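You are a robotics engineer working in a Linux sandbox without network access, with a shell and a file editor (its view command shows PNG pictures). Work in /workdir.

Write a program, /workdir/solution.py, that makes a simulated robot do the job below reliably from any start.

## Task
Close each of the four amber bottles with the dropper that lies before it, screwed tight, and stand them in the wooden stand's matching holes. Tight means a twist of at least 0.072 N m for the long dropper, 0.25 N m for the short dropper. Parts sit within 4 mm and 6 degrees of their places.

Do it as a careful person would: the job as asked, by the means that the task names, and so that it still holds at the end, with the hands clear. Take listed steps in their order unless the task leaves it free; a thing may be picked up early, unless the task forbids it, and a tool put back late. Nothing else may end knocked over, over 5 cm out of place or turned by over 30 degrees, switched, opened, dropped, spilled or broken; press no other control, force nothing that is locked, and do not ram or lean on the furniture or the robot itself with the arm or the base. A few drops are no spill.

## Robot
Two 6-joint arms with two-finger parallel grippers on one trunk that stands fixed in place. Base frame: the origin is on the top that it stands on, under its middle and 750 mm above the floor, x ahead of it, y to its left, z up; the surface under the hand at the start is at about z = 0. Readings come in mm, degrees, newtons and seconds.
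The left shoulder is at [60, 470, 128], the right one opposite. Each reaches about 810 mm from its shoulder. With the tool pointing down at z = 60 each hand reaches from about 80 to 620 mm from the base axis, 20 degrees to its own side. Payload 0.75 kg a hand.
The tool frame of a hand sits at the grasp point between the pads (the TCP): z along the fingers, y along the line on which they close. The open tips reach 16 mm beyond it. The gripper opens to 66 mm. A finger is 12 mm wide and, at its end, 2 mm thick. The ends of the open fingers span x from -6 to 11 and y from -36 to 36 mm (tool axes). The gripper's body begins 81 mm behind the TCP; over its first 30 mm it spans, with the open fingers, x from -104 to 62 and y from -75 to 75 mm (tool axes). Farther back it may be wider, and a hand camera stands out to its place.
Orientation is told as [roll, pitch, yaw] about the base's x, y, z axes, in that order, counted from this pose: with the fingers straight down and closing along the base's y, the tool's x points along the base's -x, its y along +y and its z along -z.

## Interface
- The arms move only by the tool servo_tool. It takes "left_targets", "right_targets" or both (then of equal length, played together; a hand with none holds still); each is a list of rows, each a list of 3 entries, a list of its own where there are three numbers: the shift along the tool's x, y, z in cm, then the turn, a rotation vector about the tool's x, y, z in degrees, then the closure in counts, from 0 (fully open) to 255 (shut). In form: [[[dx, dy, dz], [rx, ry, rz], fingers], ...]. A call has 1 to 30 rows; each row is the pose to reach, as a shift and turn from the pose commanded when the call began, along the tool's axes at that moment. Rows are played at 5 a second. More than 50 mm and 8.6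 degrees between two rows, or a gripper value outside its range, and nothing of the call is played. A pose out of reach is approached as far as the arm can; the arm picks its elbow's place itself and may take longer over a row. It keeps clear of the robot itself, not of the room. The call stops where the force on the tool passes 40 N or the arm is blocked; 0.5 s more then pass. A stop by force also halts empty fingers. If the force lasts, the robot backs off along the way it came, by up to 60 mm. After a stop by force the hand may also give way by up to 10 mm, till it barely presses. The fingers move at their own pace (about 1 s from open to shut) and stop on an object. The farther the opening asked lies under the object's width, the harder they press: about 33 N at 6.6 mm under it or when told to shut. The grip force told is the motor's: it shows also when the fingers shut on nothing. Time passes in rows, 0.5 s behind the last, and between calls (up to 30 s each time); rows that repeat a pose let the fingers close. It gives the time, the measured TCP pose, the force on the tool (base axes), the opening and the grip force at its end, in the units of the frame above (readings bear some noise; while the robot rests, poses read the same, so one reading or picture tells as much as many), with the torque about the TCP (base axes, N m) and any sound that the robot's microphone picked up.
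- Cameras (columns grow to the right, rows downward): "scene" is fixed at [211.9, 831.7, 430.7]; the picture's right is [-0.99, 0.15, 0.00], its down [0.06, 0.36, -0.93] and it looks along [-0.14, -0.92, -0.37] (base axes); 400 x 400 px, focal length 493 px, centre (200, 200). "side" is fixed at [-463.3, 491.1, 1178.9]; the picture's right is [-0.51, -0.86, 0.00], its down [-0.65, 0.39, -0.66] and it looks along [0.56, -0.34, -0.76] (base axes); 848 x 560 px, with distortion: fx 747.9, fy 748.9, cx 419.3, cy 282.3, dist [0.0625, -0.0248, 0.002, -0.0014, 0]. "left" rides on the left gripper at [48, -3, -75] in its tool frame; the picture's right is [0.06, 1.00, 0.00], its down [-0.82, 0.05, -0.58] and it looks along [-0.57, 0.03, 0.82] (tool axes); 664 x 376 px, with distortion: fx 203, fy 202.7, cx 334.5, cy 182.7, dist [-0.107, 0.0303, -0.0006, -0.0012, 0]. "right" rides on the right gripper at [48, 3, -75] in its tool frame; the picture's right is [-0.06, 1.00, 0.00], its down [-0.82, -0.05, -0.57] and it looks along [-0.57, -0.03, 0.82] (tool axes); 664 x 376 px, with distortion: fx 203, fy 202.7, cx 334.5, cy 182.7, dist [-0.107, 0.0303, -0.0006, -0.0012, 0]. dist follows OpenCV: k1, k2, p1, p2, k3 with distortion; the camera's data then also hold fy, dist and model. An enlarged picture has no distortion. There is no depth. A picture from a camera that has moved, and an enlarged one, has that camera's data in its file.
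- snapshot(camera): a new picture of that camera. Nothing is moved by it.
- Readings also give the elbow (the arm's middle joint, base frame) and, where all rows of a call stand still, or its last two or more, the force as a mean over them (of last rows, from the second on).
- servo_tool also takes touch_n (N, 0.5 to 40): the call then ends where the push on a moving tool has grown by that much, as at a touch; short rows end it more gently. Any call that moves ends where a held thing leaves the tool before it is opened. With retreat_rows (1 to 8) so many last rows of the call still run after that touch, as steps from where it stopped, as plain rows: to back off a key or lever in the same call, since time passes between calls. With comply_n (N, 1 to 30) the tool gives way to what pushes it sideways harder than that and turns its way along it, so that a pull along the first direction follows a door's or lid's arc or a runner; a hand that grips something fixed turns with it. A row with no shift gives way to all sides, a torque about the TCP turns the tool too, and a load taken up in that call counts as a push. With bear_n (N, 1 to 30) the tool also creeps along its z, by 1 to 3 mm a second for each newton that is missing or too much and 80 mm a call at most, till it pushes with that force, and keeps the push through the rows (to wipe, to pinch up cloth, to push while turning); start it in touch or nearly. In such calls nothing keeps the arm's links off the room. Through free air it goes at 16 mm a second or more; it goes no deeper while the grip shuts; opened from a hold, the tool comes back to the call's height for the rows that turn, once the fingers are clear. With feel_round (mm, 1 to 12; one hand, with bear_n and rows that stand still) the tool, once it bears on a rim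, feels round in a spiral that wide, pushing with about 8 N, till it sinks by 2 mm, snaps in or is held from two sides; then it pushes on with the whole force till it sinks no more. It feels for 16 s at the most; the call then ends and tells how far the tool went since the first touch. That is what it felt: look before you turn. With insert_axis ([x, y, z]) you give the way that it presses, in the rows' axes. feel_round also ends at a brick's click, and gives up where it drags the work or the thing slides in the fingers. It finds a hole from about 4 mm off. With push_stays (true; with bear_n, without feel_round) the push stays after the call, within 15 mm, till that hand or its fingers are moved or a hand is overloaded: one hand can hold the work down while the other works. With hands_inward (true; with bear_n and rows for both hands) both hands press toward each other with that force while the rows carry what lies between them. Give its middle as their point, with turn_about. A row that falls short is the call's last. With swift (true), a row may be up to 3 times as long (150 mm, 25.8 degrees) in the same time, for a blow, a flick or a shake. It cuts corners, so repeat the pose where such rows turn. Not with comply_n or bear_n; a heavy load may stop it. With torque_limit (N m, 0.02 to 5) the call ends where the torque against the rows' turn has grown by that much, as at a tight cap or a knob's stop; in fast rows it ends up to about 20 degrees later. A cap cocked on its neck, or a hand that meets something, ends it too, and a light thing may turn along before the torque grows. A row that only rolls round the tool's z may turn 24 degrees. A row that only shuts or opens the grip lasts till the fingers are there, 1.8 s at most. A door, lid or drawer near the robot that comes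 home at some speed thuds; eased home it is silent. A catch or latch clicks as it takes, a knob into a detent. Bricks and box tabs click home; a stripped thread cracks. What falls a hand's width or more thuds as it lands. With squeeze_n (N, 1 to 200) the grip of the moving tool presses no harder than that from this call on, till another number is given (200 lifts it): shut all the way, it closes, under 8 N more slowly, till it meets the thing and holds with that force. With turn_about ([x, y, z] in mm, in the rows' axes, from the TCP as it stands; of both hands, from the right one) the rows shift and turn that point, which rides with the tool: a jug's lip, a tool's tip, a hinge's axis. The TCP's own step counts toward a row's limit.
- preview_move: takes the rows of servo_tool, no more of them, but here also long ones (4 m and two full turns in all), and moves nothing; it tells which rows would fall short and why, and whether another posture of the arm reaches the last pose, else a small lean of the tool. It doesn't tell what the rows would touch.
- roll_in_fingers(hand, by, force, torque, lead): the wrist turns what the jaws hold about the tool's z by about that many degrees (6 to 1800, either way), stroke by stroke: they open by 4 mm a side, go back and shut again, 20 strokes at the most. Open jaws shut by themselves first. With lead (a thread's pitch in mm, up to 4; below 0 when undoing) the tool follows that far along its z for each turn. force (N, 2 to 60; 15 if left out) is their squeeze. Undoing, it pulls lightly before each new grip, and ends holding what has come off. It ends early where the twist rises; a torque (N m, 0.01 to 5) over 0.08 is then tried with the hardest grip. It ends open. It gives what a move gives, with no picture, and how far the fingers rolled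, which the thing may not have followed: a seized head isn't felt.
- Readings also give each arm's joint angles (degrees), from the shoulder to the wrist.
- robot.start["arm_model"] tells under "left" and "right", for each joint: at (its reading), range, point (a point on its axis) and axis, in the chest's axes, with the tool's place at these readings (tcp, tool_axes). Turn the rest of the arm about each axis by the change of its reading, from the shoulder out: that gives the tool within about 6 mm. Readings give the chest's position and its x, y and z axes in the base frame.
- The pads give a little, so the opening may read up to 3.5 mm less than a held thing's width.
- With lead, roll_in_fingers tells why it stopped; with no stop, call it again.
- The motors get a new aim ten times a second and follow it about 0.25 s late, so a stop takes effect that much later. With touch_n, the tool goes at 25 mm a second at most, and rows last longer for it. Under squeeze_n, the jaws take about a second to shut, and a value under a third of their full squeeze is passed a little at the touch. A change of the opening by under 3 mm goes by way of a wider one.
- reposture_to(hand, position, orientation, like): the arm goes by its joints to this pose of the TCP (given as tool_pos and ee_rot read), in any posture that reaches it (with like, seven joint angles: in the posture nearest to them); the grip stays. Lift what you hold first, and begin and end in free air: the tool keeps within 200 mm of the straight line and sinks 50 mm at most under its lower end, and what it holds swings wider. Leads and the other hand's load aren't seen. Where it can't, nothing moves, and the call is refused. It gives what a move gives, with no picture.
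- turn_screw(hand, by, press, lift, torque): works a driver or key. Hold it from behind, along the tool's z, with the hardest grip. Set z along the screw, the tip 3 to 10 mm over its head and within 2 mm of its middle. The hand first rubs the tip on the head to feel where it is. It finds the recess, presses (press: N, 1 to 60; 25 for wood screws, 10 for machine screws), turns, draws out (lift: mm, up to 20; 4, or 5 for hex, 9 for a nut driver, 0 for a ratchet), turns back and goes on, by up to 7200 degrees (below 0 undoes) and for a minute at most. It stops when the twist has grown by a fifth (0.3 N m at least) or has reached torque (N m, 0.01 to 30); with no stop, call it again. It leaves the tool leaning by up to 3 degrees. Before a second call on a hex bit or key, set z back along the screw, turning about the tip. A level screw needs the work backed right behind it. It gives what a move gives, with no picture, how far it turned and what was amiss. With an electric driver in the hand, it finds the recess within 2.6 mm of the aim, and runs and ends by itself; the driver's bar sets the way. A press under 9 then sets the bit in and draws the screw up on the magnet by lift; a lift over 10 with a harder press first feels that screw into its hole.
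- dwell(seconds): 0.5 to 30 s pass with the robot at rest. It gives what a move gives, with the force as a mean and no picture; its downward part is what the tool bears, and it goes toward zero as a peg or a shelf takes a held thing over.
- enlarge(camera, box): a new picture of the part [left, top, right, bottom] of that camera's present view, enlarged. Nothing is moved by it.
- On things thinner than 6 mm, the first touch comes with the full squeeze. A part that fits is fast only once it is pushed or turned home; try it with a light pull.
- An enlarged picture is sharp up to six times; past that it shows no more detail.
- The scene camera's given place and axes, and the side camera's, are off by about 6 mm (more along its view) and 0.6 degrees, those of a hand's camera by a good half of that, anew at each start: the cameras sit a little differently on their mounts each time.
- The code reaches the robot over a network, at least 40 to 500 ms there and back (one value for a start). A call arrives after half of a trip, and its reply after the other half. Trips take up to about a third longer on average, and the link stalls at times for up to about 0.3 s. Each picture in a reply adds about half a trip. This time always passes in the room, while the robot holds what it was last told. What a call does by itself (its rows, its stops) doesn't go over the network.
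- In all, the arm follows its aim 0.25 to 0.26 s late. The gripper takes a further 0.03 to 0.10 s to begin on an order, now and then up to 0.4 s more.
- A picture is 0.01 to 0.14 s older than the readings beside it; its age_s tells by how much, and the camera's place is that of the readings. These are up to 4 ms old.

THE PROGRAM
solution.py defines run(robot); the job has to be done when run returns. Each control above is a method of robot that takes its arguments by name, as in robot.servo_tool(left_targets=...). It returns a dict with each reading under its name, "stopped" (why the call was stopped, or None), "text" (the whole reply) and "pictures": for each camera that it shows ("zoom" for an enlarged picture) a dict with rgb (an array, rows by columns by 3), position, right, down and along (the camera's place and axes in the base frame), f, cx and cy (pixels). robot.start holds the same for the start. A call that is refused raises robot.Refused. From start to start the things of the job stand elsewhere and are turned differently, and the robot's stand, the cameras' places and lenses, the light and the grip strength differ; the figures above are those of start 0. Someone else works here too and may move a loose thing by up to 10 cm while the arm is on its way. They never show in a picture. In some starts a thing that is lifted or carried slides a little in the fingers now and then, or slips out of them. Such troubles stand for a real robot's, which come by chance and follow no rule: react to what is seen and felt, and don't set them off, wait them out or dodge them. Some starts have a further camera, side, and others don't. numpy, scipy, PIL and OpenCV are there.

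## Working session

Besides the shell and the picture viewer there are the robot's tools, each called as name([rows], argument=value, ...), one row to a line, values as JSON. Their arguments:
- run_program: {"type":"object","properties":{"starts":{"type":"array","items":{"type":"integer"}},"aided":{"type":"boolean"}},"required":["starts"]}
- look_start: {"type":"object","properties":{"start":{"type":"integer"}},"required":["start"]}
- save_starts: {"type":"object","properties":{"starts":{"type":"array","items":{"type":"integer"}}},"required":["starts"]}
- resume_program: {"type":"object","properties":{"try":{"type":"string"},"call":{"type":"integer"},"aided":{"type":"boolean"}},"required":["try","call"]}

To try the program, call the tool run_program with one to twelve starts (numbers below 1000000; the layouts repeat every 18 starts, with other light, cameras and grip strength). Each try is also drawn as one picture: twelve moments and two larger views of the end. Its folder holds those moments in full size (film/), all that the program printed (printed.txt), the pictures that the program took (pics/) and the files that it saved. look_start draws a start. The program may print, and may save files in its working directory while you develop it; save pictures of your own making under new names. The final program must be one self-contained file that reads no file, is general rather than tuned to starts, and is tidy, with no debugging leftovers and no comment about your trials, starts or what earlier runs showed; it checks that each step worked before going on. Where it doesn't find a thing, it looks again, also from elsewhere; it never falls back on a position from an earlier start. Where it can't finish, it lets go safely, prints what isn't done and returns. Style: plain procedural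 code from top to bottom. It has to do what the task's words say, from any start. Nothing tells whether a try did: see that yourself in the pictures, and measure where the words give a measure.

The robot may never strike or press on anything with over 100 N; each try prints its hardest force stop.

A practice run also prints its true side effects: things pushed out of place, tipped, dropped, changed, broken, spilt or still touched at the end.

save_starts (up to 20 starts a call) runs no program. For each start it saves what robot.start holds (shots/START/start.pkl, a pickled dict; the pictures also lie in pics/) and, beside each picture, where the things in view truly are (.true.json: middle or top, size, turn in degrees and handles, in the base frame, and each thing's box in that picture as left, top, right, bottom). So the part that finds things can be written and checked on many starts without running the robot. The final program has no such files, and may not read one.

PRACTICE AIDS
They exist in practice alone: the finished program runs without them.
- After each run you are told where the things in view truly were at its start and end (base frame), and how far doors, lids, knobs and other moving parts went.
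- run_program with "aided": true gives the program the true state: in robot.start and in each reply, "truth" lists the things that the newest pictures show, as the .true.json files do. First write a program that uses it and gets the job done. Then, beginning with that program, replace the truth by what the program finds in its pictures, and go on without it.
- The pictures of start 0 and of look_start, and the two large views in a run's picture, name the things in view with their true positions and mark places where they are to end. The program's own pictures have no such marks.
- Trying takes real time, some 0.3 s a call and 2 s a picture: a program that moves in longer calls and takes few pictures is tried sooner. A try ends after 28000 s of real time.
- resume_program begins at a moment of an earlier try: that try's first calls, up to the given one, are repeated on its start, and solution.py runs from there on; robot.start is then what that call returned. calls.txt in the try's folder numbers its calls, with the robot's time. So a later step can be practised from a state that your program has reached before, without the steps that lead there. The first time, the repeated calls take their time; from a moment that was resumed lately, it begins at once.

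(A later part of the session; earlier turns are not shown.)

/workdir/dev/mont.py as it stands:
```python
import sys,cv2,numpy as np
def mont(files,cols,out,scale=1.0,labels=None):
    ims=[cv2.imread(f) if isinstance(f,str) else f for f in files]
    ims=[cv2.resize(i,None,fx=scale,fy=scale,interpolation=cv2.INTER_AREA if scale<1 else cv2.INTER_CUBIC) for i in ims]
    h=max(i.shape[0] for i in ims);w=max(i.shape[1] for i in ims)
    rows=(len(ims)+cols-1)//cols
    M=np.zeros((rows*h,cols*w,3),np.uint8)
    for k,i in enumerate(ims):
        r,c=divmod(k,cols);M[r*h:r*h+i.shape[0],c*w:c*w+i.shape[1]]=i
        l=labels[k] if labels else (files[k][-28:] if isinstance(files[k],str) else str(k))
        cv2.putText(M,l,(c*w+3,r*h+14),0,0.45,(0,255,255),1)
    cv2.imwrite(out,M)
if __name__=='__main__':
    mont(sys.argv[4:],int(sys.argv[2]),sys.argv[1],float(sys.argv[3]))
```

View /workdir/pics/m1.png

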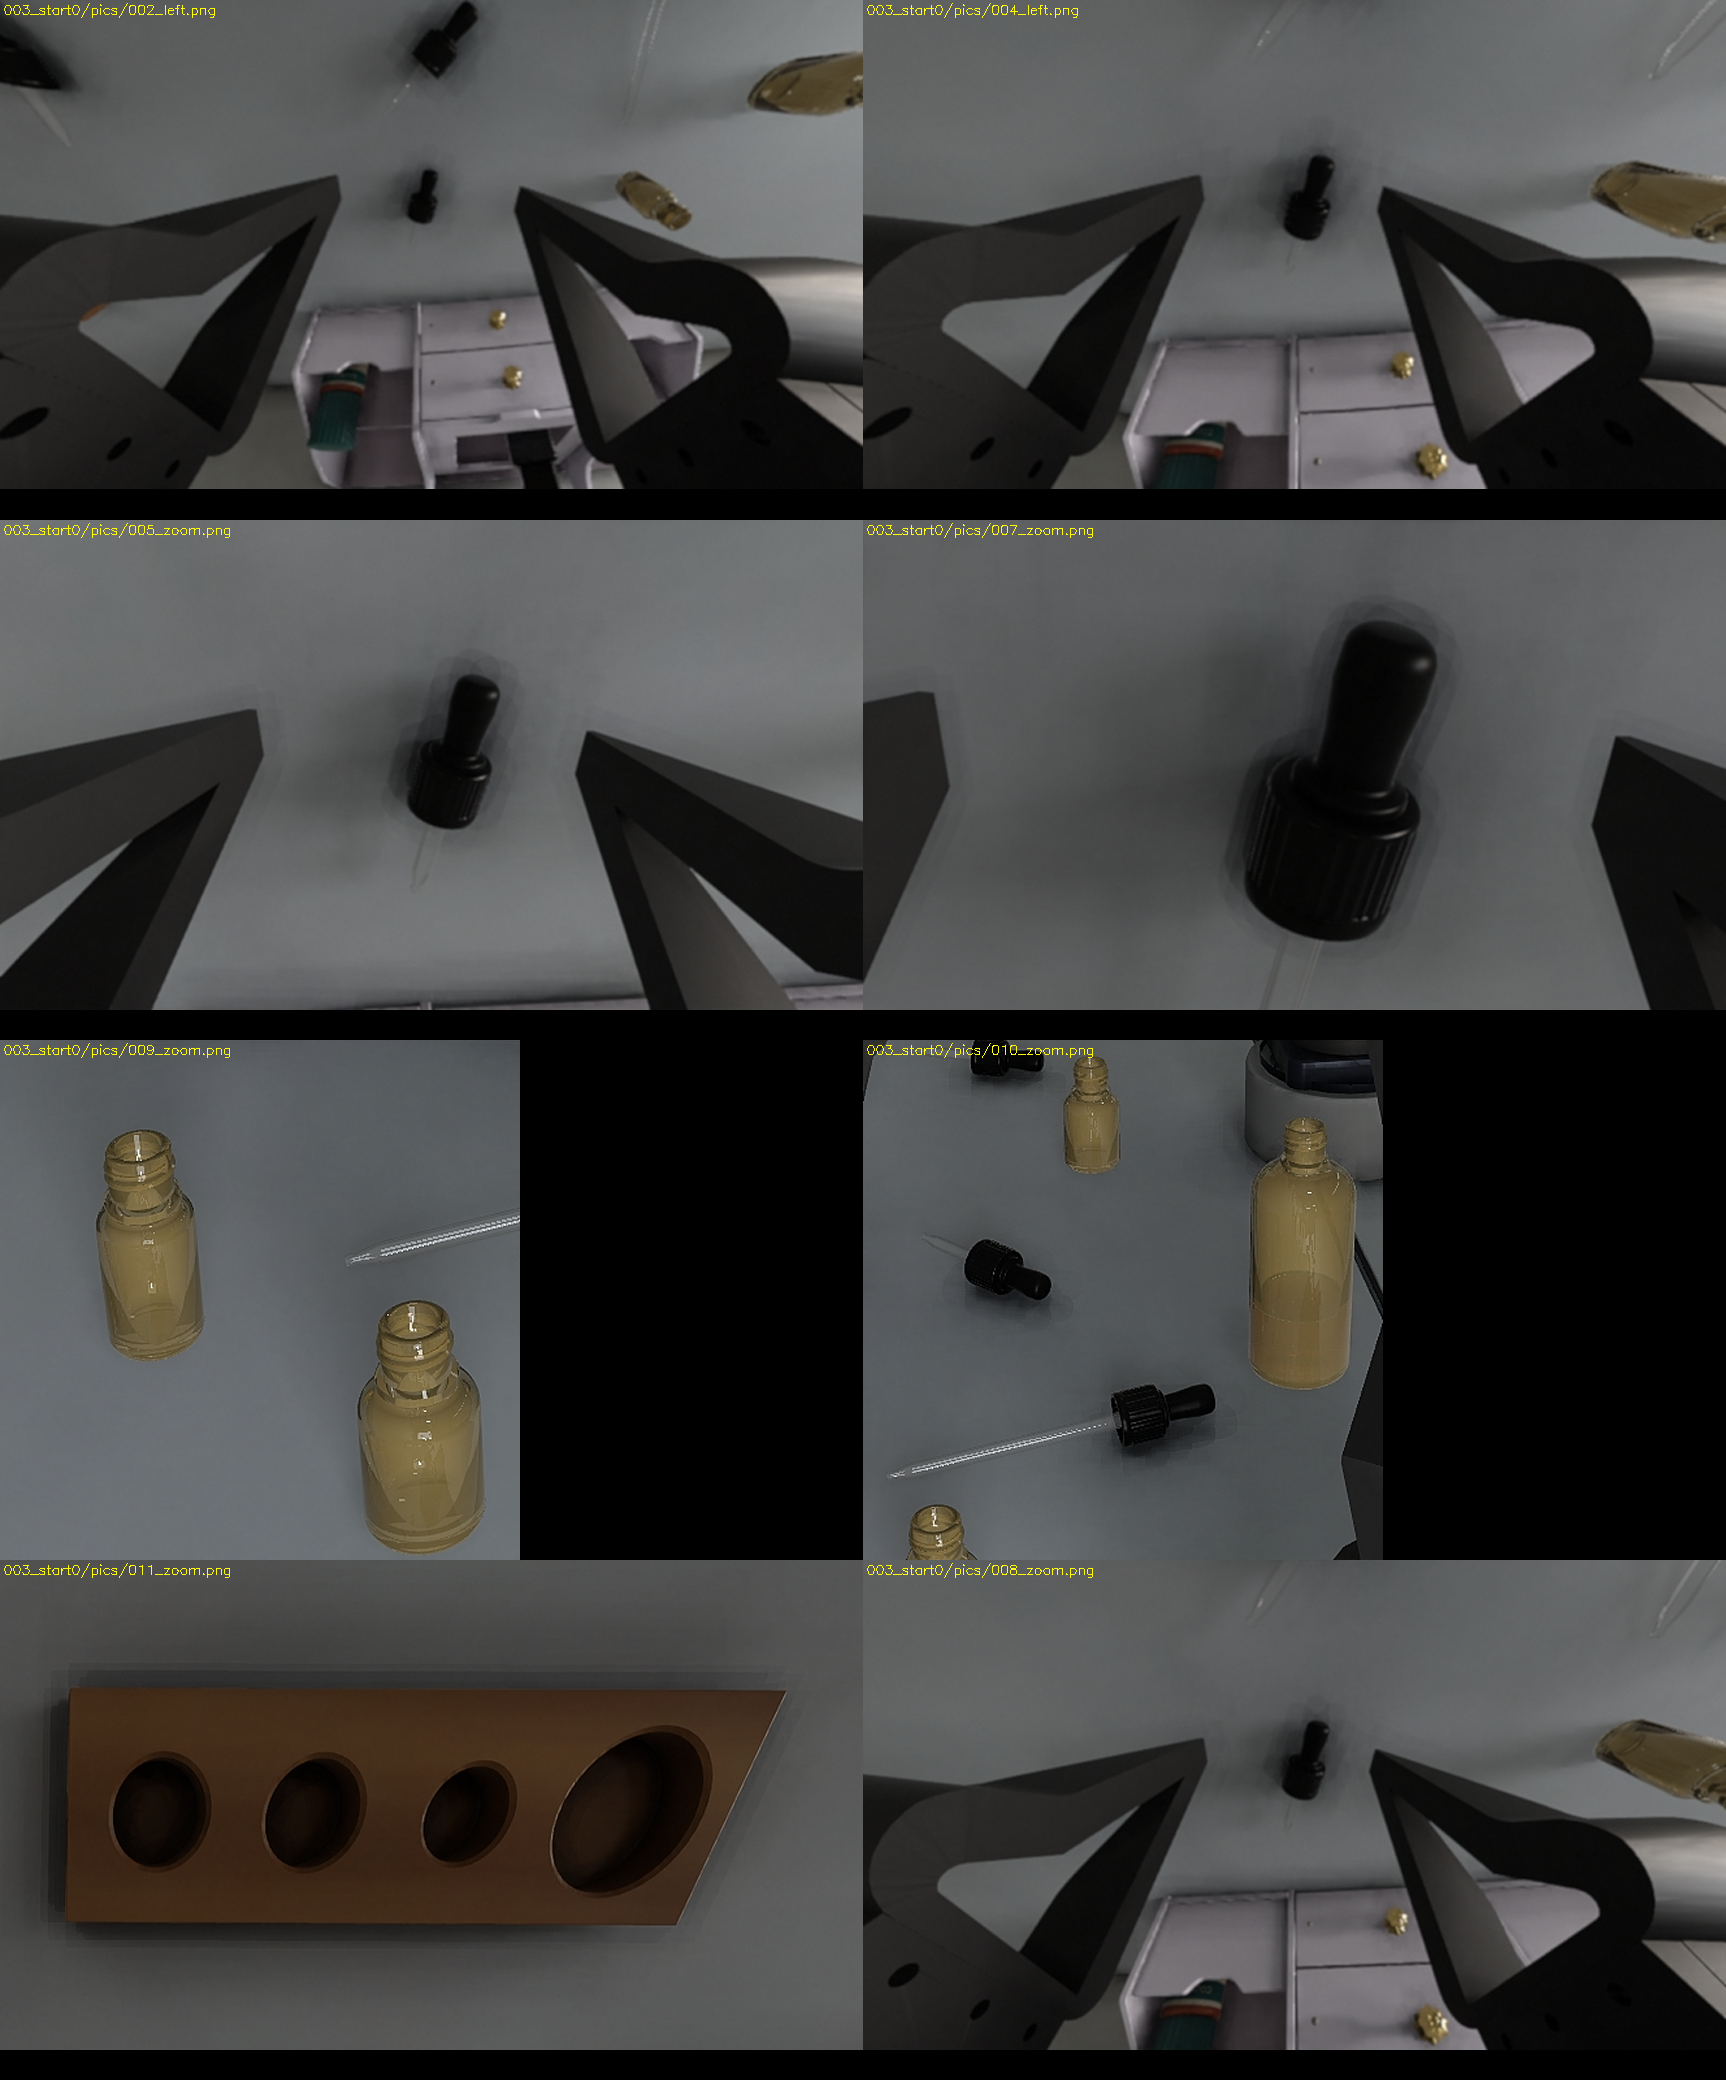

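```bash
cd /workdir; cat > dev/base.py <<'E'
import time, pickle
import numpy as np
import cv2
from scipy.spatial.transform import Rotation as Rot
DOWN = np.diag([-1., 1, -1])
J = [0, 1, 3, 4, 5, 6]
S = {}
LOG = []
def rv(v): return cv2.Rodrigues(np.radians(np.array(v, float)))[0]
def vec(R): return Rot.from_matrix(R).as_rotvec(degrees=True)
def mk(p, R):
    T = np.eye(4); T[:3, :3] = R; T[:3, 3] = p; return T
inv = np.linalg.inv
def read(h):
    r = S['r']
    return mk(r[h+'_tool_pos'], Rot.from_euler('xyz', r[h+'_ee_rot'], degrees=True).as_matrix() @ DOWN)
def joints(h): return np.array(S['r'][h+'_joint angles'])[J]
def fk(h, q, jac=False):
    m = S['model'][h]; T = np.eye(4); T[:3, 3] = S['chest']; ax = []; pt = []
    for k, j in enumerate(J):
        a = np.array(m['axis'][j]); a /= np.linalg.norm(a); p = np.array(m['point'][j])
        ax.append(T[:3, :3] @ a); pt.append(T[:3, :3] @ p + T[:3, 3])
        R = rv(a * (q[k] - m['at'][j])); T = T @ mk(p - R @ p, R)
    T = T @ mk(m['tcp'], Rot.from_matrix(np.array(m['tool_axes']).T).as_matrix())
    if not jac: return T
    ax = np.array(ax)
    return T, np.vstack([np.radians(np.cross(ax, T[:3, 3] - np.array(pt))).T, ax.T])
def ik(h, G, q):
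    q = np.array(q, float); W = np.array([1, 1, 1, 4, 4, 4.])
    for _ in range(60):
        T, Jm = fk(h, q, True)
        e = np.r_[G[:3, 3] - T[:3, 3], vec(G[:3, :3] @ T[:3, :3].T)] * W
        if np.abs(e).max() < 0.01: return q
        A = Jm * W[:, None]
        d = np.linalg.solve(A.T @ A + 0.01 * np.eye(6), A.T @ e)
        q += d / max(1, np.abs(d).max() / 20)
    return None
def setup(robot):
    S.update(robot=robot, r=robot.start, model=robot.start.get('arm_model') or pickle.load(open('/workdir/dev/model.pkl','rb')), chest=np.array(robot.start['chest position']))
    S['cmd'] = {h: read(h) for h in ('left', 'right')}; S['g'] = {h: 0 if S['r'][h+'_gripper_width']>60 else 255 for h in ('left', 'right')}
def note(r, tag=''):
    S['r'] = r
    LOG.append(dict(tag=tag, cmd={k: v.copy() for k, v in S['cmd'].items()}, **{k: v for k, v in r.items() if k != 'pictures'}))
def play(h, poses, g=None, **kw):
    if g is not None: S['g'][h] = g
    while poses:
        part, poses = poses[:18], poses[18:]
        rows = []
        for P in part:
            D = inv(S['cmd'][h]) @ P
            rows.append([(D[:3, 3] / 10).tolist(), vec(D[:3, :3]).tolist(), S['g'][h]])
        r = S['robot'].servo_tool(**{h + '_targets': rows}, **kw)
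        S['cmd'][h] = part[-1]; note(r, 'play')
        if r['stopped']:
            print('stopped', h, r['stopped']); S['cmd'][h] = read(h); break
    return r
def line(h, G, step=30, **kw):
    A = S['cmd'][h]; w = vec(G[:3, :3] @ A[:3, :3].T); d = G[:3, 3] - A[:3, 3]
    n = int(max(np.linalg.norm(d) / step, np.linalg.norm(w) / 8)) + 1
    return play(h, [mk(A[:3, 3] + d * k / n, rv(w * k / n) @ A[:3, :3]) for k in range(1, n + 1)], **kw)
def jmove(h, G, seed=None, **kw):
    q0 = ik(h, S['cmd'][h], joints(h)); q1 = ik(h, G, q0 if seed is None else seed)
    print('jmove', h, q0.round(), q1.round())
    for n in range(1, 200):
        P = [fk(h, q0 + (q1 - q0) * k / n) for k in range(n + 1)]
        if all(np.linalg.norm(a[:3, 3] - b[:3, 3]) < 40 and np.linalg.norm(vec(a[:3, :3].T @ b[:3, :3])) < 8.3 for a, b in zip(P, P[1:])): break
    return play(h, P[1:], **kw)
def orient(az, pitch, roll=0):
    """tool pointing along azimuth az, pitch degrees under the horizontal"""
    return rv([0, 0, az]) @ rv([0, pitch - 90, 0]) @ DOWN @ rv([0, 0, roll])
def shot(cam, box=None, tag=''):
    r = S['robot'].snapshot(camera=cam) if box is None else S['robot'].enlarge(camera=cam, box=[float(b) for b in box])
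    p = r['pictures'][cam if box is None else 'zoom']
    LOG.append(dict(tag='pic', name=tag, cam=cam, box=box, pic=p, truth=r.get('truth'), r={k: v for k, v in S['r'].items() if k not in ('pictures', 'text')}, cmd={k: v.copy() for k, v in S['cmd'].items()}))
    return p
def save(): pickle.dump(LOG, open('log.pkl', 'wb'))
def truth(name): return [t for t in S['robot'].start['truth'] if t['name'] == name]
E
cat > dev/e2.py <<'E'
def run(robot):
    import os; print(os.getcwd(), time.time())
    setup(robot)
    try: main()
    finally: save(); print(time.time())
def main():
    h='right'; c=np.array(truth('wooden bottle stand')[0]['centre'])
    shot('right',[230,90,430,200],'fing'); shot('left',[230,90,430,200],'fing')
    A=S['cmd'][h].copy(); A[2,3]=270; line(h,A)
    B=mk([c[0]+10,c[1]+40,270],orient(0,90)); line(h,B)
    G=mk([c[0]+10,c[1],110],orient(0,90)); line(h,G)
    box=[134,0,534,226]
    shot(h,box,'s'); note(S['robot'].dwell(seconds=2),'dwell'); shot(h,box,'s')
    for ax in range(3):
        for d in [2,4,6,10,8,6,4,2,0,-4,-2,0]:
            P=G.copy(); P[ax,3]+=d; line(h,P); shot(h,box,'s')
    for ax in range(3):
        for d in [2,5,3,1,-2,0]:
            P=G.copy(); w=np.zeros(3); w[ax]=d; P[:3,:3]=rv(w)@G[:3,:3]; line(h,P); shot(h,box,'s')
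    for az,pi,ro,off in [(0,90,45,(0,0,130)),(0,90,90,(0,0,150)),(0,90,-60,(0,0,150)),(0,70,0,(-20,0,130)),(0,50,0,(-60,0,110)),(40,50,0,(-50,-40,110)),(0,110,0,(50,0,150)),(0,90,0,(-80,0,150)),(0,90,0,(0,120,180))]:
        line(h,mk([c[0]+off[0],c[1]+off[1],off[2]+30],orient(az,pi,ro))); shot(h,[0,0,664,376],'p')
E
cat dev/base.py dev/e2.py > solution.py
```

```text
(no output)
```

run_program(starts=[0,9,11], aided=true)

```text
start 0: the program ran to its end; ended at 86 s after 135 calls; force stops 0; side effects: none; picture: runs/004_start0/film.png
truly, at the start (base frame, mm): large dropper bottle middle [65.0, 204.0, 56.0], turned -177.0 degrees; slim dropper bottle middle [284.0, 280.0, 29.0], turned -142.0 degrees; squat dropper bottle middle [217.0, 357.0, 28.0], turned -135.0 degrees; squat dropper bottle middle [132.0, 9.0, 28.0], turned 111.0 degrees; long dropper middle [172.0, 251.0, 8.0], turned -80.0 degrees; short dropper middle [193.0, 118.0, 10.0], turned -137.0 degrees; short dropper middle [294.0, 105.0, 10.0], turned -108.0 degrees; short dropper middle [183.0, -111.0, 10.0], turned -111.0 degrees; oil pump middle [512.0, -520.0, 183.0], slid to -0.0 (shut 0.0, open 15.0); jojoba pump bottle middle [525.0, -520.0, 80.0], turned -90.0 degrees; small beaker middle [350.0, -550.0, 34.0], turned -60.0 degrees; wooden bottle stand middle [350.0, -360.0, 12.0], turned -90.0 degrees; small funnel middle [448.0, -653.0, 25.0], turned -50.0 degrees; glass stirring rod middle [215.0, -500.0, 3.0], turned -82.0 degrees; perfume cap middle [463.0, 184.0, 159.0], turned -82.0 degrees; large beaker middle [540.0, -685.0, 48.0], turned 110.0 degrees
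truly, at the end (base frame, mm): large dropper bottle middle [65.0, 204.0, 56.0], turned -177.0 degrees; slim dropper bottle middle [284.0, 280.0, 29.0], turned -142.0 degrees; squat dropper bottle middle [217.0, 357.0, 28.0], turned -135.0 degrees; squat dropper bottle middle [132.0, 9.0, 28.0], turned 111.0 degrees; long dropper middle [172.0, 251.0, 8.0], turned -80.0 degrees; short dropper middle [193.0, 118.0, 10.0], turned -137.0 degrees; short dropper middle [294.0, 105.0, 10.0], turned -108.0 degrees; short dropper middle [183.0, -111.0, 10.0], turned -111.0 degrees; wooden bottle stand middle [350.0, -360.0, 12.0], turned -90.0 degrees; perfume cap middle [463.0, 184.0, 159.0], turned -82.0 degrees; deodorant cap middle [459.0, 8.0, 100.0], turned -94.0 degrees; perfume bottle middle [463.0, 184.0, 111.0], turned -82.0 degrees; swivel mirror middle [546.0, 169.0, 239.0], turned to 124.1 degrees (shut 0.0, open 180.0); oil pump middle [512.0, -520.0, 183.0], slid to -0.0 (shut 0.0, open 15.0); roll-on deodorant middle [459.0, 8.0, 57.0], turned -94.0 degrees; organiser lid middle [493.0, 168.0, 121.0], turned to -0.0 degrees (shut 0.0, open 67.0)
truly, parts that move: oil pump slides from 0 (shut) to 15 (open) mm: -0 at the start, -0 to -0 on the way, -0 at the end; swivel mirror turns from 0 (shut) to 180 (open) degrees: 124.1 at the start, 124.1 to 124.1 on the way, 124.1 at the end; organiser lid turns from 0 (shut) to 67 (open) degrees: -0 at the start, -0 to -0 on the way, -0 at the end
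/workdir/runs/004_start0 1797880909.961121
1797881062.5811892

start 9: the program ran to its end; ended at 94 s after 135 calls; force stops 0; side effects: none; picture: runs/004_start9/film.png
truly, at the start (base frame, mm): large dropper bottle middle [262.0, 491.0, 56.0], turned 52.0 degrees; slim dropper bottle middle [133.0, 103.0, 29.0], turned -131.0 degrees; squat dropper bottle middle [130.0, 272.0, 28.0], turned -13.0 degrees; squat dropper bottle middle [296.0, 110.0, 28.0], turned 34.0 degrees; long dropper middle [250.0, 411.0, 8.0], turned -76.0 degrees; short dropper middle [257.0, 264.0, 10.0], turned -135.0 degrees; short dropper middle [250.0, 180.0, 10.0], turned -91.0 degrees; short dropper middle [397.0, -5.0, 10.0], turned -94.0 degrees; oil pump middle [512.0, -420.0, 183.0], slid to -0.0 (shut 0.0, open 15.0); small beaker middle [350.0, -450.0, 34.0], turned -60.0 degrees; jojoba pump bottle middle [525.0, -420.0, 80.0], turned -90.0 degrees; small funnel middle [448.0, -553.0, 25.0], turned -50.0 degrees; large beaker middle [540.0, -585.0, 48.0], turned 110.0 degrees; glass stirring rod middle [215.0, -400.0, 3.0], turned -82.0 degrees; perfume cap middle [463.0, 284.0, 159.0], turned -82.0 degrees; wooden bottle stand middle [350.0, -260.0, 12.0], turned -90.0 degrees
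truly, at the end (base frame, mm): large dropper bottle middle [262.0, 491.0, 56.0], turned 52.0 degrees; slim dropper bottle middle [133.0, 103.0, 29.0], turned -131.0 degrees; squat dropper bottle middle [130.0, 272.0, 28.0], turned -13.0 degrees; squat dropper bottle middle [296.0, 110.0, 28.0], turned 34.0 degrees; long dropper middle [250.0, 411.0, 8.0], turned -76.0 degrees; short dropper middle [257.0, 264.0, 10.0], turned -135.0 degrees; short dropper middle [250.0, 180.0, 10.0], turned -91.0 degrees; short dropper middle [397.0, -5.0, 10.0], turned -94.0 degrees; wooden bottle stand middle [350.0, -260.0, 12.0], turned -90.0 degrees; perfume cap middle [463.0, 284.0, 159.0], turned -82.0 degrees; deodorant cap middle [459.0, 108.0, 100.0], turned -94.0 degrees; perfume bottle middle [463.0, 284.0, 111.0], turned -82.0 degrees; swivel mirror middle [546.0, 269.0, 239.0], turned to 124.1 degrees (shut 0.0, open 180.0); roll-on deodorant middle [459.0, 108.0, 57.0], turned -94.0 degrees; oil pump middle [512.0, -420.0, 183.0], slid to -0.0 (shut 0.0, open 15.0); organiser lid middle [493.0, 268.0, 121.0], turned to -0.0 degrees (shut 0.0, open 67.0)
truly, parts that move: oil pump slides from 0 (shut) to 15 (open) mm: -0 at the start, -0 to -0 on the way, -0 at the end; swivel mirror turns from 0 (shut) to 180 (open) degrees: 124.1 at the start, 124.1 to 124.1 on the way, 124.1 at the end; organiser lid turns from 0 (shut) to 67 (open) degrees: -0 at the start, -0 to -0 on the way, -0 at the end
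/workdir/runs/004_start9 1797880909.9547827
1797881076.2528288

start 11: the program ran to its end; ended at 117 s after 135 calls; force stops 0; side effects: none; picture: runs/004_start11/film.png
truly, at the start (base frame, mm): large dropper bottle middle [347.0, 448.0, 56.0], turned -30.0 degrees; slim dropper bottle middle [214.0, 166.0, 29.0], turned 76.0 degrees; squat dropper bottle middle [403.0, 116.0, 28.0], turned 146.0 degrees; squat dropper bottle middle [164.0, 174.0, 28.0], turned -2.0 degrees; long dropper middle [296.0, 398.0, 8.0], turned -124.0 degrees; short dropper middle [360.0, 251.0, 10.0], turned -139.0 degrees; short dropper middle [312.0, 166.0, 10.0], turned -98.0 degrees; short dropper middle [328.0, 8.0, 10.0], turned -78.0 degrees; oil pump middle [562.0, -470.0, 183.0], slid to -0.0 (shut 0.0, open 15.0); small beaker middle [400.0, -500.0, 34.0], turned -60.0 degrees; jojoba pump bottle middle [575.0, -470.0, 80.0], turned -90.0 degrees; glass stirring rod middle [265.0, -450.0, 3.0], turned -82.0 degrees; wooden bottle stand middle [400.0, -310.0, 12.0], turned -90.0 degrees; perfume cap middle [513.0, 234.0, 159.0], turned -82.0 degrees; perfume bottle middle [513.0, 234.0, 111.0], turned -82.0 degrees; organiser lid middle [543.0, 218.0, 121.0], turned to -0.0 degrees (shut 0.0, open 67.0)
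truly, at the end (base frame, mm): large dropper bottle middle [347.0, 448.0, 56.0], turned -30.0 degrees; slim dropper bottle middle [214.0, 166.0, 29.0], turned 76.0 degrees; squat dropper bottle middle [403.0, 116.0, 28.0], turned 146.0 degrees; squat dropper bottle middle [164.0, 174.0, 28.0], turned -2.0 degrees; long dropper middle [296.0, 398.0, 8.0], turned -124.0 degrees; short dropper middle [360.0, 251.0, 10.0], turned -139.0 degrees; short dropper middle [312.0, 166.0, 10.0], turned -98.0 degrees; short dropper middle [328.0, 8.0, 10.0], turned -78.0 degrees; wooden bottle stand middle [400.0, -310.0, 12.0], turned -90.0 degrees; perfume cap middle [513.0, 234.0, 159.0], turned -82.0 degrees; perfume bottle middle [513.0, 234.0, 111.0], turned -82.0 degrees; deodorant cap middle [509.0, 58.0, 100.0], turned -94.0 degrees; organiser lid middle [543.0, 218.0, 121.0], turned to -0.0 degrees (shut 0.0, open 67.0); swivel mirror middle [596.0, 219.0, 239.0], turned to 124.1 degrees (shut 0.0, open 180.0); organiser top drawer middle [546.0, 219.0, 80.0], slid to 0.0 (shut 0.0, open 140.0); roll-on deodorant middle [509.0, 58.0, 57.0], turned -94.0 degrees
truly, parts that move: oil pump slides from 0 (shut) to 15 (open) mm: -0 at the start, -0 to -0 on the way, -0 at the end; organiser lid turns from 0 (shut) to 67 (open) degrees: -0 at the start, -0 to -0 on the way, -0 at the end; swivel mirror turns from 0 (shut) to 180 (open) degrees: 124.1 at the start, 124.1 to 124.1 on the way, 124.1 at the end; organiser top drawer slides from 0 (shut) to 140 (open) mm: 0 at the start, 0 to 0 on the way, 0 at the end
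/workdir/runs/004_start11 1797880909.9746716
1797881088.534334
```

```bash
cd /workdir; python3 -c "
import pickle
pickle.dump(pickle.load(open('shots/0/start.pkl','rb'))['arm_model'],open('dev/model.pkl','wb'))"
cat > dev/a2.py <<'E'
import sys; sys.path.insert(0,'dev')
from base import *
np.set_printoptions(precision=2,suppress=True,linewidth=200)
s=sys.argv[1]
L=pickle.load(open(f'runs/004_start{s}/log.pkl','rb'))
st=pickle.load(open(f'shots/{s}/start.pkl','rb')); S.update(model=st['arm_model'],chest=np.array(st['chest position']))
h='right'
for e in L:
    if e['tag']=='pic': continue
    S['r']=e; T=read(h); qf=ik(h,T,joints(h)); qc=ik(h,e['cmd'][h],qf)
    print(e['tag'][0],e['clock'],'cmd',e['cmd'][h][:3,3].round(0),'err',(T[:3,3]-e['cmd'][h][:3,3]).round(1),'dq',qf-qc,'fkerr',(fk(h,joints(h))[:3,3]-T[:3,3]).round(1),'F',e[h+'_contact_force'],e[h+'_torque'])
E
python3 dev/a2.py 0
```

```text
p 1.6 cmd [ 396. -470.  270.] err [-1.5  0.5 -1.8] dq [ 0.09 -0.26  0.64  0.   -0.28  0.09] fkerr [-0.  -0.2  0.1] F [-4.6, -0.7, -2.7] [0.1, -0.12, 0.02]
p 3.5 cmd [ 360. -320.  270.] err [-2.4 -1.6 -0.1] dq [ 0.07 -0.25  0.31 -0.23  0.39 -0.16] fkerr [0.1 0.1 0.3] F [-5.6, -2.6, -3.8] [-0.13, 0.12, -0.03]
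p 5.3 cmd [ 360. -360.  110.] err [1.  1.  4.8] dq [ 0.25 -0.35 -0.59 -0.25  0.6   0.25] fkerr [ 0.1 -0.3  0.2] F [0.4, 0.7, 3.0] [-0.11, 0.06, 0.0]
d 8.1 cmd [ 360. -360.  110.] err [1.4 1.  3. ] dq [ 0.23 -0.15 -0.45 -0.25  0.26  0.23] fkerr [ 0.1 -0.2  0.4] F [0.5, -0.4, 1.9] [-0.09, 0.12, -0.02]
p 9.2 cmd [ 362. -360.  110.] err [-0.6  0.   1.7] dq [ 0.14 -0.33  0.03 -0.18  0.15  0.11] fkerr [-0.2  0.1  0.1] F [-3.0, -0.6, 0.8] [-0.02, 0.03, 0.03]
p 10.2 cmd [ 364. -360.  110.] err [-1.6 -0.5  0.3] dq [ 0.13 -0.28  0.26 -0.2   0.08  0.11] fkerr [ 0.1 -0.1  0.2] F [-5.4, -0.7, -0.8] [-0.02, -0.1, 0.03]
p 11.2 cmd [ 366. -360.  110.] err [-1.7 -0.3  0.5] dq [ 0.19 -0.36  0.31 -0.24  0.02  0.19] fkerr [ 0.4 -0.1  0.2] F [-5.1, -1.4, -1.5] [-0.01, -0.16, 0.0]
p 12.2 cmd [ 370. -360.  110.] err [-1.7 -0.2  0.6] dq [ 0.2  -0.36  0.3  -0.24  0.03  0.2 ] fkerr [-0.1 -0.1  0.1] F [-5.6, -1.0, -0.7] [0.01, -0.16, 0.01]
p 13.3 cmd [ 368. -360.  110.] err [ 0.5 -0.3  0.5] dq [ 0.06  0.01 -0.12 -0.24  0.08  0.05] fkerr [-0.3 -0.1 -0.4] F [-0.1, -0.3, 0.7] [-0.06, 0.01, 0.03]
p 14.3 cmd [ 366. -360.  110.] err [ 2.2 -0.4  0.2] dq [-0.08  0.37 -0.48 -0.21  0.18 -0.1 ] fkerr [ 0.   0.  -0.1] F [3.5, 1.3, 1.1] [-0.09, 0.11, -0.01]
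p 15.3 cmd [ 364. -360.  110.] err [ 2.6 -1.  -1. ] dq [-0.19  0.63 -0.54 -0.24  0.19 -0.2 ] fkerr [0.1 0.1 0.3] F [5.3, 1.3, 0.5] [-0.06, 0.04, 0.04]
p 16.4 cmd [ 362. -360.  110.] err [ 1.7 -1.2 -2.4] dq [-0.2   0.83 -0.48 -0.19  0.34 -0.22] fkerr [ 0.2 -0.1 -0.2] F [6.8, 2.2, 0.1] [-0.09, 0.11, 0.0]
p 17.4 cmd [ 360. -360.  110.] err [ 2.1 -1.4 -2. ] dq [-0.23  0.8  -0.51 -0.23  0.32 -0.25] fkerr [ 0.3 -0.4  0.3] F [6.7, 2.4, 0.3] [-0.03, 0.09, 0.08]
p 18.4 cmd [ 356. -360.  110.] err [ 2.  -1.2 -2. ] dq [-0.2   0.8  -0.5  -0.22  0.31 -0.21] fkerr [-0.   0.1 -0.2] F [6.7, 2.5, -0.3] [-0.08, 0.12, -0.02]
p 19.4 cmd [ 358. -360.  110.] err [-0.1 -1.2 -2.1] dq [-0.07  0.45 -0.08 -0.22  0.24 -0.08] fkerr [ 0.1  0.1 -0.1] F [3.8, 0.8, -1.2] [-0.1, 0.16, 0.03]
p 20.5 cmd [ 360. -360.  110.] err [-2.1 -1.2 -2. ] dq [ 0.06  0.11  0.29 -0.22  0.2   0.04] fkerr [ 0.1  0.1 -0.2] F [-0.7, -0.9, -0.1] [-0.04, 0.09, 0.0]
p 21.5 cmd [ 360. -358.  110.] err [-2.  -2.6 -1.7] dq [-0.22 -0.06  0.43 -0.16  0.11 -0.26] fkerr [ 0.5 -0.3 -0. ] F [-3.2, -0.4, -0.9] [-0.06, 0.02, 0.03]
p 22.5 cmd [ 360. -356.  110.] err [-2.3 -2.5 -1.6] dq [-0.19 -0.12  0.47 -0.15  0.12 -0.22] fkerr [ 0.  -0.3 -0.1] F [-3.7, -2.3, -0.9] [-0.1, 0.12, 0.02]
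p 23.6 cmd [ 360. -354.  110.] err [-1.8 -3.  -0.6] dq [-0.25 -0.26  0.43 -0.23  0.12 -0.26] fkerr [ 0.2 -0.4 -0.2] F [-5.2, -2.7, -1.4] [-0.07, 0.06, 0.06]
p 24.6 cmd [ 360. -350.  110.] err [-1.7 -2.6  0.1] dq [-0.2  -0.41  0.46 -0.2   0.02 -0.12] fkerr [ 0. -0.  0.] F [-5.0, -1.9, 0.4] [0.01, 0.1, -0.01]
p 25.6 cmd [ 360. -352.  110.] err [-1.6 -0.5  0.2] dq [ 0.14 -0.27  0.27 -0.2   0.07  0.22] fkerr [-0.1 -0.1 -0.1] F [-3.6, -1.0, -0.6] [0.04, -0.02, -0.01]
p 26.7 cmd [ 360. -354.  110.] err [-0.8 -0.2  0.3] dq [ 0.13 -0.12  0.08 -0.2   0.11  0.21] fkerr [ 0.4 -0.3  0.3] F [-0.7, 0.0, -0.1] [0.03, 0.03, -0.04]
p 27.7 cmd [ 360. -356.  110.] err [0.  0.2 0.3] dq [ 0.15  0.03 -0.1  -0.2   0.14  0.23] fkerr [0.  0.3 0.3] F [0.7, 0.8, 0.1] [0.02, 0.05, 0.0]
p 28.7 cmd [ 360. -358.  110.] err [0.9 0.3 0.3] dq [ 0.13  0.13 -0.21 -0.24  0.06  0.23] fkerr [-0.3 -0.  -0.2] F [3.1, 1.4, 2.0] [-0.06, 0.2, -0.02]
p 29.8 cmd [ 360. -360.  110.] err [1.4 0.8 0.2] dq [ 0.18  0.25 -0.34 -0.24  0.06  0.28] fkerr [-0.2 -0.1 -0.1] F [4.5, 1.3, 0.6] [0.01, 0.01, -0.03]
p 30.8 cmd [ 360. -364.  110.] err [ 1.4  0.8 -1. ] dq [ 0.15  0.46 -0.33 -0.17  0.03  0.21] fkerr [ 0.4 -0.   0.1] F [4.8, 1.6, 0.6] [-0.02, 0.12, -0.03]
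p 31.8 cmd [ 360. -362.  110.] err [ 1.2 -0.9 -1. ] dq [-0.13  0.33 -0.17 -0.17  0.01 -0.06] fkerr [-0.1 -0.  -0.3] F [2.5, 0.6, -0.8] [0.02, -0.02, 0.0]
p 32.8 cmd [ 360. -360.  110.] err [ 0.5 -1.7 -1. ] dq [-0.22  0.16  0.02 -0.17 -0.02 -0.15] fkerr [0.1 0.4 0.2] F [2.2, -0.3, -1.0] [0.01, -0.01, 0.01]
p 33.9 cmd [ 360. -360.  112.] err [ 0.3 -1.7 -2.9] dq [-0.17  0.35  0.19 -0.23 -0.26 -0.08] fkerr [-0.1  0.3  0.1] F [-0.2, -0.4, -1.8] [0.09, -0.14, -0.01]
p 34.9 cmd [ 360. -360.  114.] err [-0.9 -2.  -4.8] dq [-0.15  0.48  0.45 -0.22 -0.32 -0.07] fkerr [0.4 0.3 0.5] F [0.2, -1.2, -2.8] [0.11, -0.11, -0.03]
p 35.9 cmd [ 360. -360.  116.] err [-2.1 -1.9 -6.2] dq [-0.09  0.64  0.55 -0.18 -0.18 -0.02] fkerr [ 0.4 -0.2  0.4] F [0.5, -0.6, -4.2] [0.07, -0.14, 0.02]
p 37.0 cmd [ 360. -360.  120.] err [-1.4 -1.7 -6.6] dq [-0.1   0.78  0.47 -0.17 -0.23 -0.04] fkerr [ 0.3 -0.2  0.3] F [1.8, -0.5, -3.9] [0.11, -0.15, 0.01]
p 38.0 cmd [ 360. -360.  118.] err [-1.1 -1.6 -4.3] dq [-0.08  0.61  0.19 -0.21  0.12 -0.  ] fkerr [ 0.3 -0.2 -0. ] F [1.1, -0.1, -1.7] [-0.01, 0.18, 0.02]
p 39.0 cmd [ 360. -360.  116.] err [ 0.1 -1.  -2. ] dq [-0.05  0.48 -0.14 -0.22  0.27  0.04] fkerr [-0.1  0.1  0.2] F [2.5, 0.8, -0.6] [-0.01, 0.14, 0.0]
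p 40.0 cmd [ 360. -360.  114.] err [ 1.2 -0.8 -0.2] dq [-0.07  0.35 -0.36 -0.23  0.3   0.01] fkerr [0.1 0.4 0.4] F [2.6, 0.8, 0.1] [0.0, 0.16, 0.0]
p 41.1 cmd [ 360. -360.  112.] err [ 1.9 -0.5  1.3] dq [-0.06  0.17 -0.47 -0.24  0.27  0.03] fkerr [0.2 0.3 0.4] F [2.8, 1.4, 1.1] [-0.04, 0.17, 0.0]
p 42.1 cmd [ 360. -360.  110.] err [ 2.1 -0.5  2.2] dq [-0.09 -0.   -0.45 -0.21  0.21 -0.01] fkerr [0.3 0.4 0.6] F [2.8, 1.2, 3.2] [-0.05, 0.12, 0.02]
p 43.1 cmd [ 360. -360.  106.] err [ 1.  -0.7  2.7] dq [-0.09 -0.32 -0.19 -0.15  0.13 -0.03] fkerr [0.1 0.2 0.2] F [2.1, 0.2, 2.6] [-0.03, 0.14, -0.01]
p 44.2 cmd [ 360. -360.  108.] err [ 0.4 -0.9  0.4] dq [-0.05 -0.17  0.12 -0.22 -0.19  0.04] fkerr [0.4 0.3 0.5] F [-3.4, -1.5, -0.5] [0.07, -0.18, -0.01]
p 45.2 cmd [ 360. -360.  110.] err [-0.4 -1.3 -1.5] dq [-0.08  0.02  0.3  -0.21 -0.24  0.01] fkerr [-0.1  0.2  0.4] F [-2.0, -0.8, -1.2] [0.07, -0.18, -0.03]
p 46.4 cmd [ 360. -360.  110.] err [ 0.  -0.6 -1.4] dq [ 0.25  0.39 -0.17 -0.62  0.28  0.41] fkerr [0.1 0.1 0.4] F [0.2, 0.3, 0.3] [-0.16, 0.09, 0.01]
p 47.5 cmd [ 360. -360.  110.] err [ 1.8 -0.2 -2.3] dq [ 0.25  0.71 -0.38 -0.68  0.03  0.54] fkerr [ 0.6  0.1 -0.1] F [6.8, 2.3, -0.1] [-0.08, 0.09, 0.06]
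p 48.5 cmd [ 360. -360.  110.] err [ 1.1 -1.  -2.7] dq [-0.25  0.4   0.1   0.05 -0.4  -0.19] fkerr [-0.  -0.   0.1] F [4.4, 1.3, -0.7] [0.1, -0.15, -0.01]
p 49.5 cmd [ 360. -360.  110.] err [-1.3 -1.9 -2. ] dq [-0.17 -0.02  0.44 -0.13 -0.16  0.08] fkerr [0.2 0.2 0.1] F [-1.6, -0.8, -3.7] [0.09, -0.13, 0.0]
p 50.5 cmd [ 360. -360.  110.] err [-1.4 -1.3  0.6] dq [-0.04 -0.59  0.57 -0.16 -0.35  0.04] fkerr [-0.3  0.  -0. ] F [-4.9, -1.7, -1.6] [0.11, -0.15, 0.02]
p 51.6 cmd [ 360. -360.  110.] err [0.4 0.  0.7] dq [ 0.47 -0.07 -0.06 -0.87  0.    0.72] fkerr [-0.2  0.1  0.2] F [1.2, 0.2, 0.7] [-0.11, 0.08, 0.01]
p 52.6 cmd [ 360. -360.  110.] err [-1.5 -0.9  0.3] dq [ 0.04 -0.42  0.43 -0.17 -0.16  0.1 ] fkerr [ 0.2 -0.5 -0. ] F [-5.4, -1.5, -2.0] [0.0, -0.15, -0.01]
p 53.6 cmd [ 360. -360.  110.] err [-1.6 -0.5 -0.1] dq [ 0.2  -0.49  0.59 -0.32 -0.42  0.3 ] fkerr [ 0.4 -0.   0.3] F [-5.1, -1.9, -1.3] [-0.06, -0.18, 0.04]
p 54.7 cmd [ 360. -360.  110.] err [ 1.7 -0.7 -2.1] dq [-0.09  0.78 -0.48 -0.23  0.3   0.08] fkerr [-0.1 -0.   0.1] F [6.1, 1.8, -0.6] [0.0, 0.15, -0.03]
p 55.7 cmd [ 360. -360.  110.] err [ 2.2 -1.1 -2.4] dq [-0.29  0.96 -0.62 -0.05  0.42 -0.17] fkerr [-0.  0.  0.] F [6.4, 2.9, -0.3] [0.0, 0.15, -0.04]
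p 56.7 cmd [ 360. -360.  110.] err [ 1.8 -0.6 -2. ] dq [-0.17  0.83 -0.55 -0.07  0.39 -0.04] fkerr [-0.4 -0.  -0.2] F [7.3, 2.6, -0.3] [0.02, 0.14, -0.03]
p 57.7 cmd [ 360. -360.  110.] err [-1.3 -1.  -0.3] dq [ 0.09 -0.39  0.51 -0.32 -0.34  0.13] fkerr [-0.1 -0.2 -0. ] F [-4.8, -1.1, -1.4] [0.01, -0.17, 0.02]
p 58.8 cmd [ 360. -360.  110.] err [-0.9 -1.2  0.1] dq [-0.05 -0.33  0.36 -0.17 -0.19  0.12] fkerr [-0.  -0.1 -0. ] F [-5.2, -1.2, -0.4] [0.01, -0.18, 0.02]
p 59.8 cmd [ 360. -360.  110.] err [-0.7 -1.2  0.5] dq [-0.02 -0.26  0.19 -0.24  0.02  0.17] fkerr [ 0.1  0.1 -0. ] F [-2.6, -0.9, 0.6] [-0.06, 0.15, -0.03]
p 60.8 cmd [ 360. -360.  110.] err [-0.7 -1.   0.4] dq [-0.05 -0.25  0.21 -0.14 -0.02 -0.09] fkerr [ 0.1 -0.1  0.1] F [-4.0, -1.9, -0.5] [0.0, -0.14, 0.05]
p 61.9 cmd [ 360. -360.  110.] err [ 0.  -0.8  0.3] dq [-0.01 -0.23  0.2  -0.21 -0.23 -0.03] fkerr [ 0.1 -0.1  0.2] F [-0.1, -0.5, 1.3] [-0.01, 0.16, -0.04]
p 62.9 cmd [ 360. -360.  110.] err [-0.2 -1.2  0.4] dq [ 0.03 -0.18  0.13 -0.39 -0.02  0.39] fkerr [ 0.1 -0.1  0.1] F [-3.5, -1.2, -0.6] [0.16, -0.14, -0.03]
p 63.9 cmd [ 360. -360.  110.] err [-0.6 -1.1  0.5] dq [-0.03 -0.16  0.09 -0.2   0.15  0.25] fkerr [-0.3 -0.2 -0. ] F [-5.3, -1.6, -1.5] [0.03, -0.19, 0.01]
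p 66.0 cmd [ 350. -360.  160.] err [-0.7 -2.  -6.1] dq [-0.15  0.69  0.48 -0.24 -0.17 -0.19] fkerr [-0.3  0.2 -0.2] F [0.4, 0.7, -4.4] [-0.02, -0.17, 0.03]
p 68.0 cmd [ 350. -360.  180.] err [-0.9 -0.7 -5.8] dq [ 0.08  0.54  0.56 -0.22 -0.27 -0.07] fkerr [ 0.2 -0.2  0.2] F [1.3, -0.3, -3.9] [-0.01, -0.13, 0.04]
p 72.4 cmd [ 350. -360.  180.] err [-0.9 -0.7 -4.2] dq [ 0.15  0.42  0.37 -0.33 -0.06  0.42] fkerr [ 0.  -0.4  0.2] F [1.6, 1.1, -2.4] [-0.14, 0.09, 0.0]
p 73.2 cmd [ 350. -360.  180.] err [-0.8 -0.7 -4. ] dq [ 0.16  0.44  0.32 -0.35 -0.01  0.22] fkerr [ 0.3 -0.2  0.5] F [3.5, 1.0, -1.1] [-0.14, 0.09, 0.02]
p 75.7 cmd [ 330. -360.  160.] err [ 1.1 -0.5 -1. ] dq [-0.06  0.42 -0.18 -0.21  0.1  -0.1 ] fkerr [0.2 0.2 0.4] F [5.9, 2.8, 1.1] [0.0, 0.15, -0.07]
p 77.1 cmd [ 290. -360.  140.] err [ 1.3 -0.1  0.1] dq [-0.09  0.65 -0.51  0.06  0.5   0.18] fkerr [0.4 0.1 0.2] F [2.5, 3.8, 1.6] [-0.08, 0.1, -0.09]
p 79.2 cmd [ 300. -400.  140.] err [-2.7  0.5 -2.1] dq [ 0.68 -0.71  0.7  -0.73 -0.69  0.81] fkerr [-0.1  0.1 -0. ] F [-3.7, 1.2, -2.7] [-0.11, -0.1, -0.06]
p 81.8 cmd [ 400. -360.  180.] err [-1.1 -2.2 -0.3] dq [-0.09 -0.59  0.78 -0.4  -0.6  -0.27] fkerr [0.2 0.  0.1] F [-6.2, -2.1, -2.2] [-0.01, -0.08, 0.03]
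p 83.7 cmd [ 270. -360.  180.] err [ 2.2  0.1 -0.4] dq [-0.08  0.62 -0.42 -0.18  0.12 -0.25] fkerr [0.3 0.2 0. ] F [3.5, 1.6, 3.3] [-0.02, 0.12, 0.01]
p 85.5 cmd [ 350. -240.  210.] err [-1.5 -2.3 -1.2] dq [ 0.08 -0.28  0.57 -0.39  0.01 -0.1 ] fkerr [ 0.1 -0.   0.3] F [-4.5, -4.2, -2.4] [0.11, -0.08, 0.03]
```

```bash
cd /workdir; cat > dev/dump.py <<'E'
import sys,pickle; sys.path.insert(0,'dev')
from mont import mont
def pics(run): return [e for e in pickle.load(open(f'runs/{run}/log.pkl','rb')) if e['tag']=='pic']
if __name__=='__main__':
    P=pics(sys.argv[1]); idx=eval(sys.argv[2]) if len(sys.argv)>2 else range(len(P))
    mont([P[i]['pic']['rgb'][...,::-1].copy() for i in idx],int(sys.argv[3]) if len(sys.argv)>3 else 3,'pics/m1.png',float(sys.argv[4]) if len(sys.argv)>4 else 0.8,[f"{i} {P[i]['cam']} {P[i]['name']}" for i in idx])
E
python3 dev/dump.py 004_start9 "[0,1,2]+list(range(58,67))" 3 0.8
```

```text
(no output)
```

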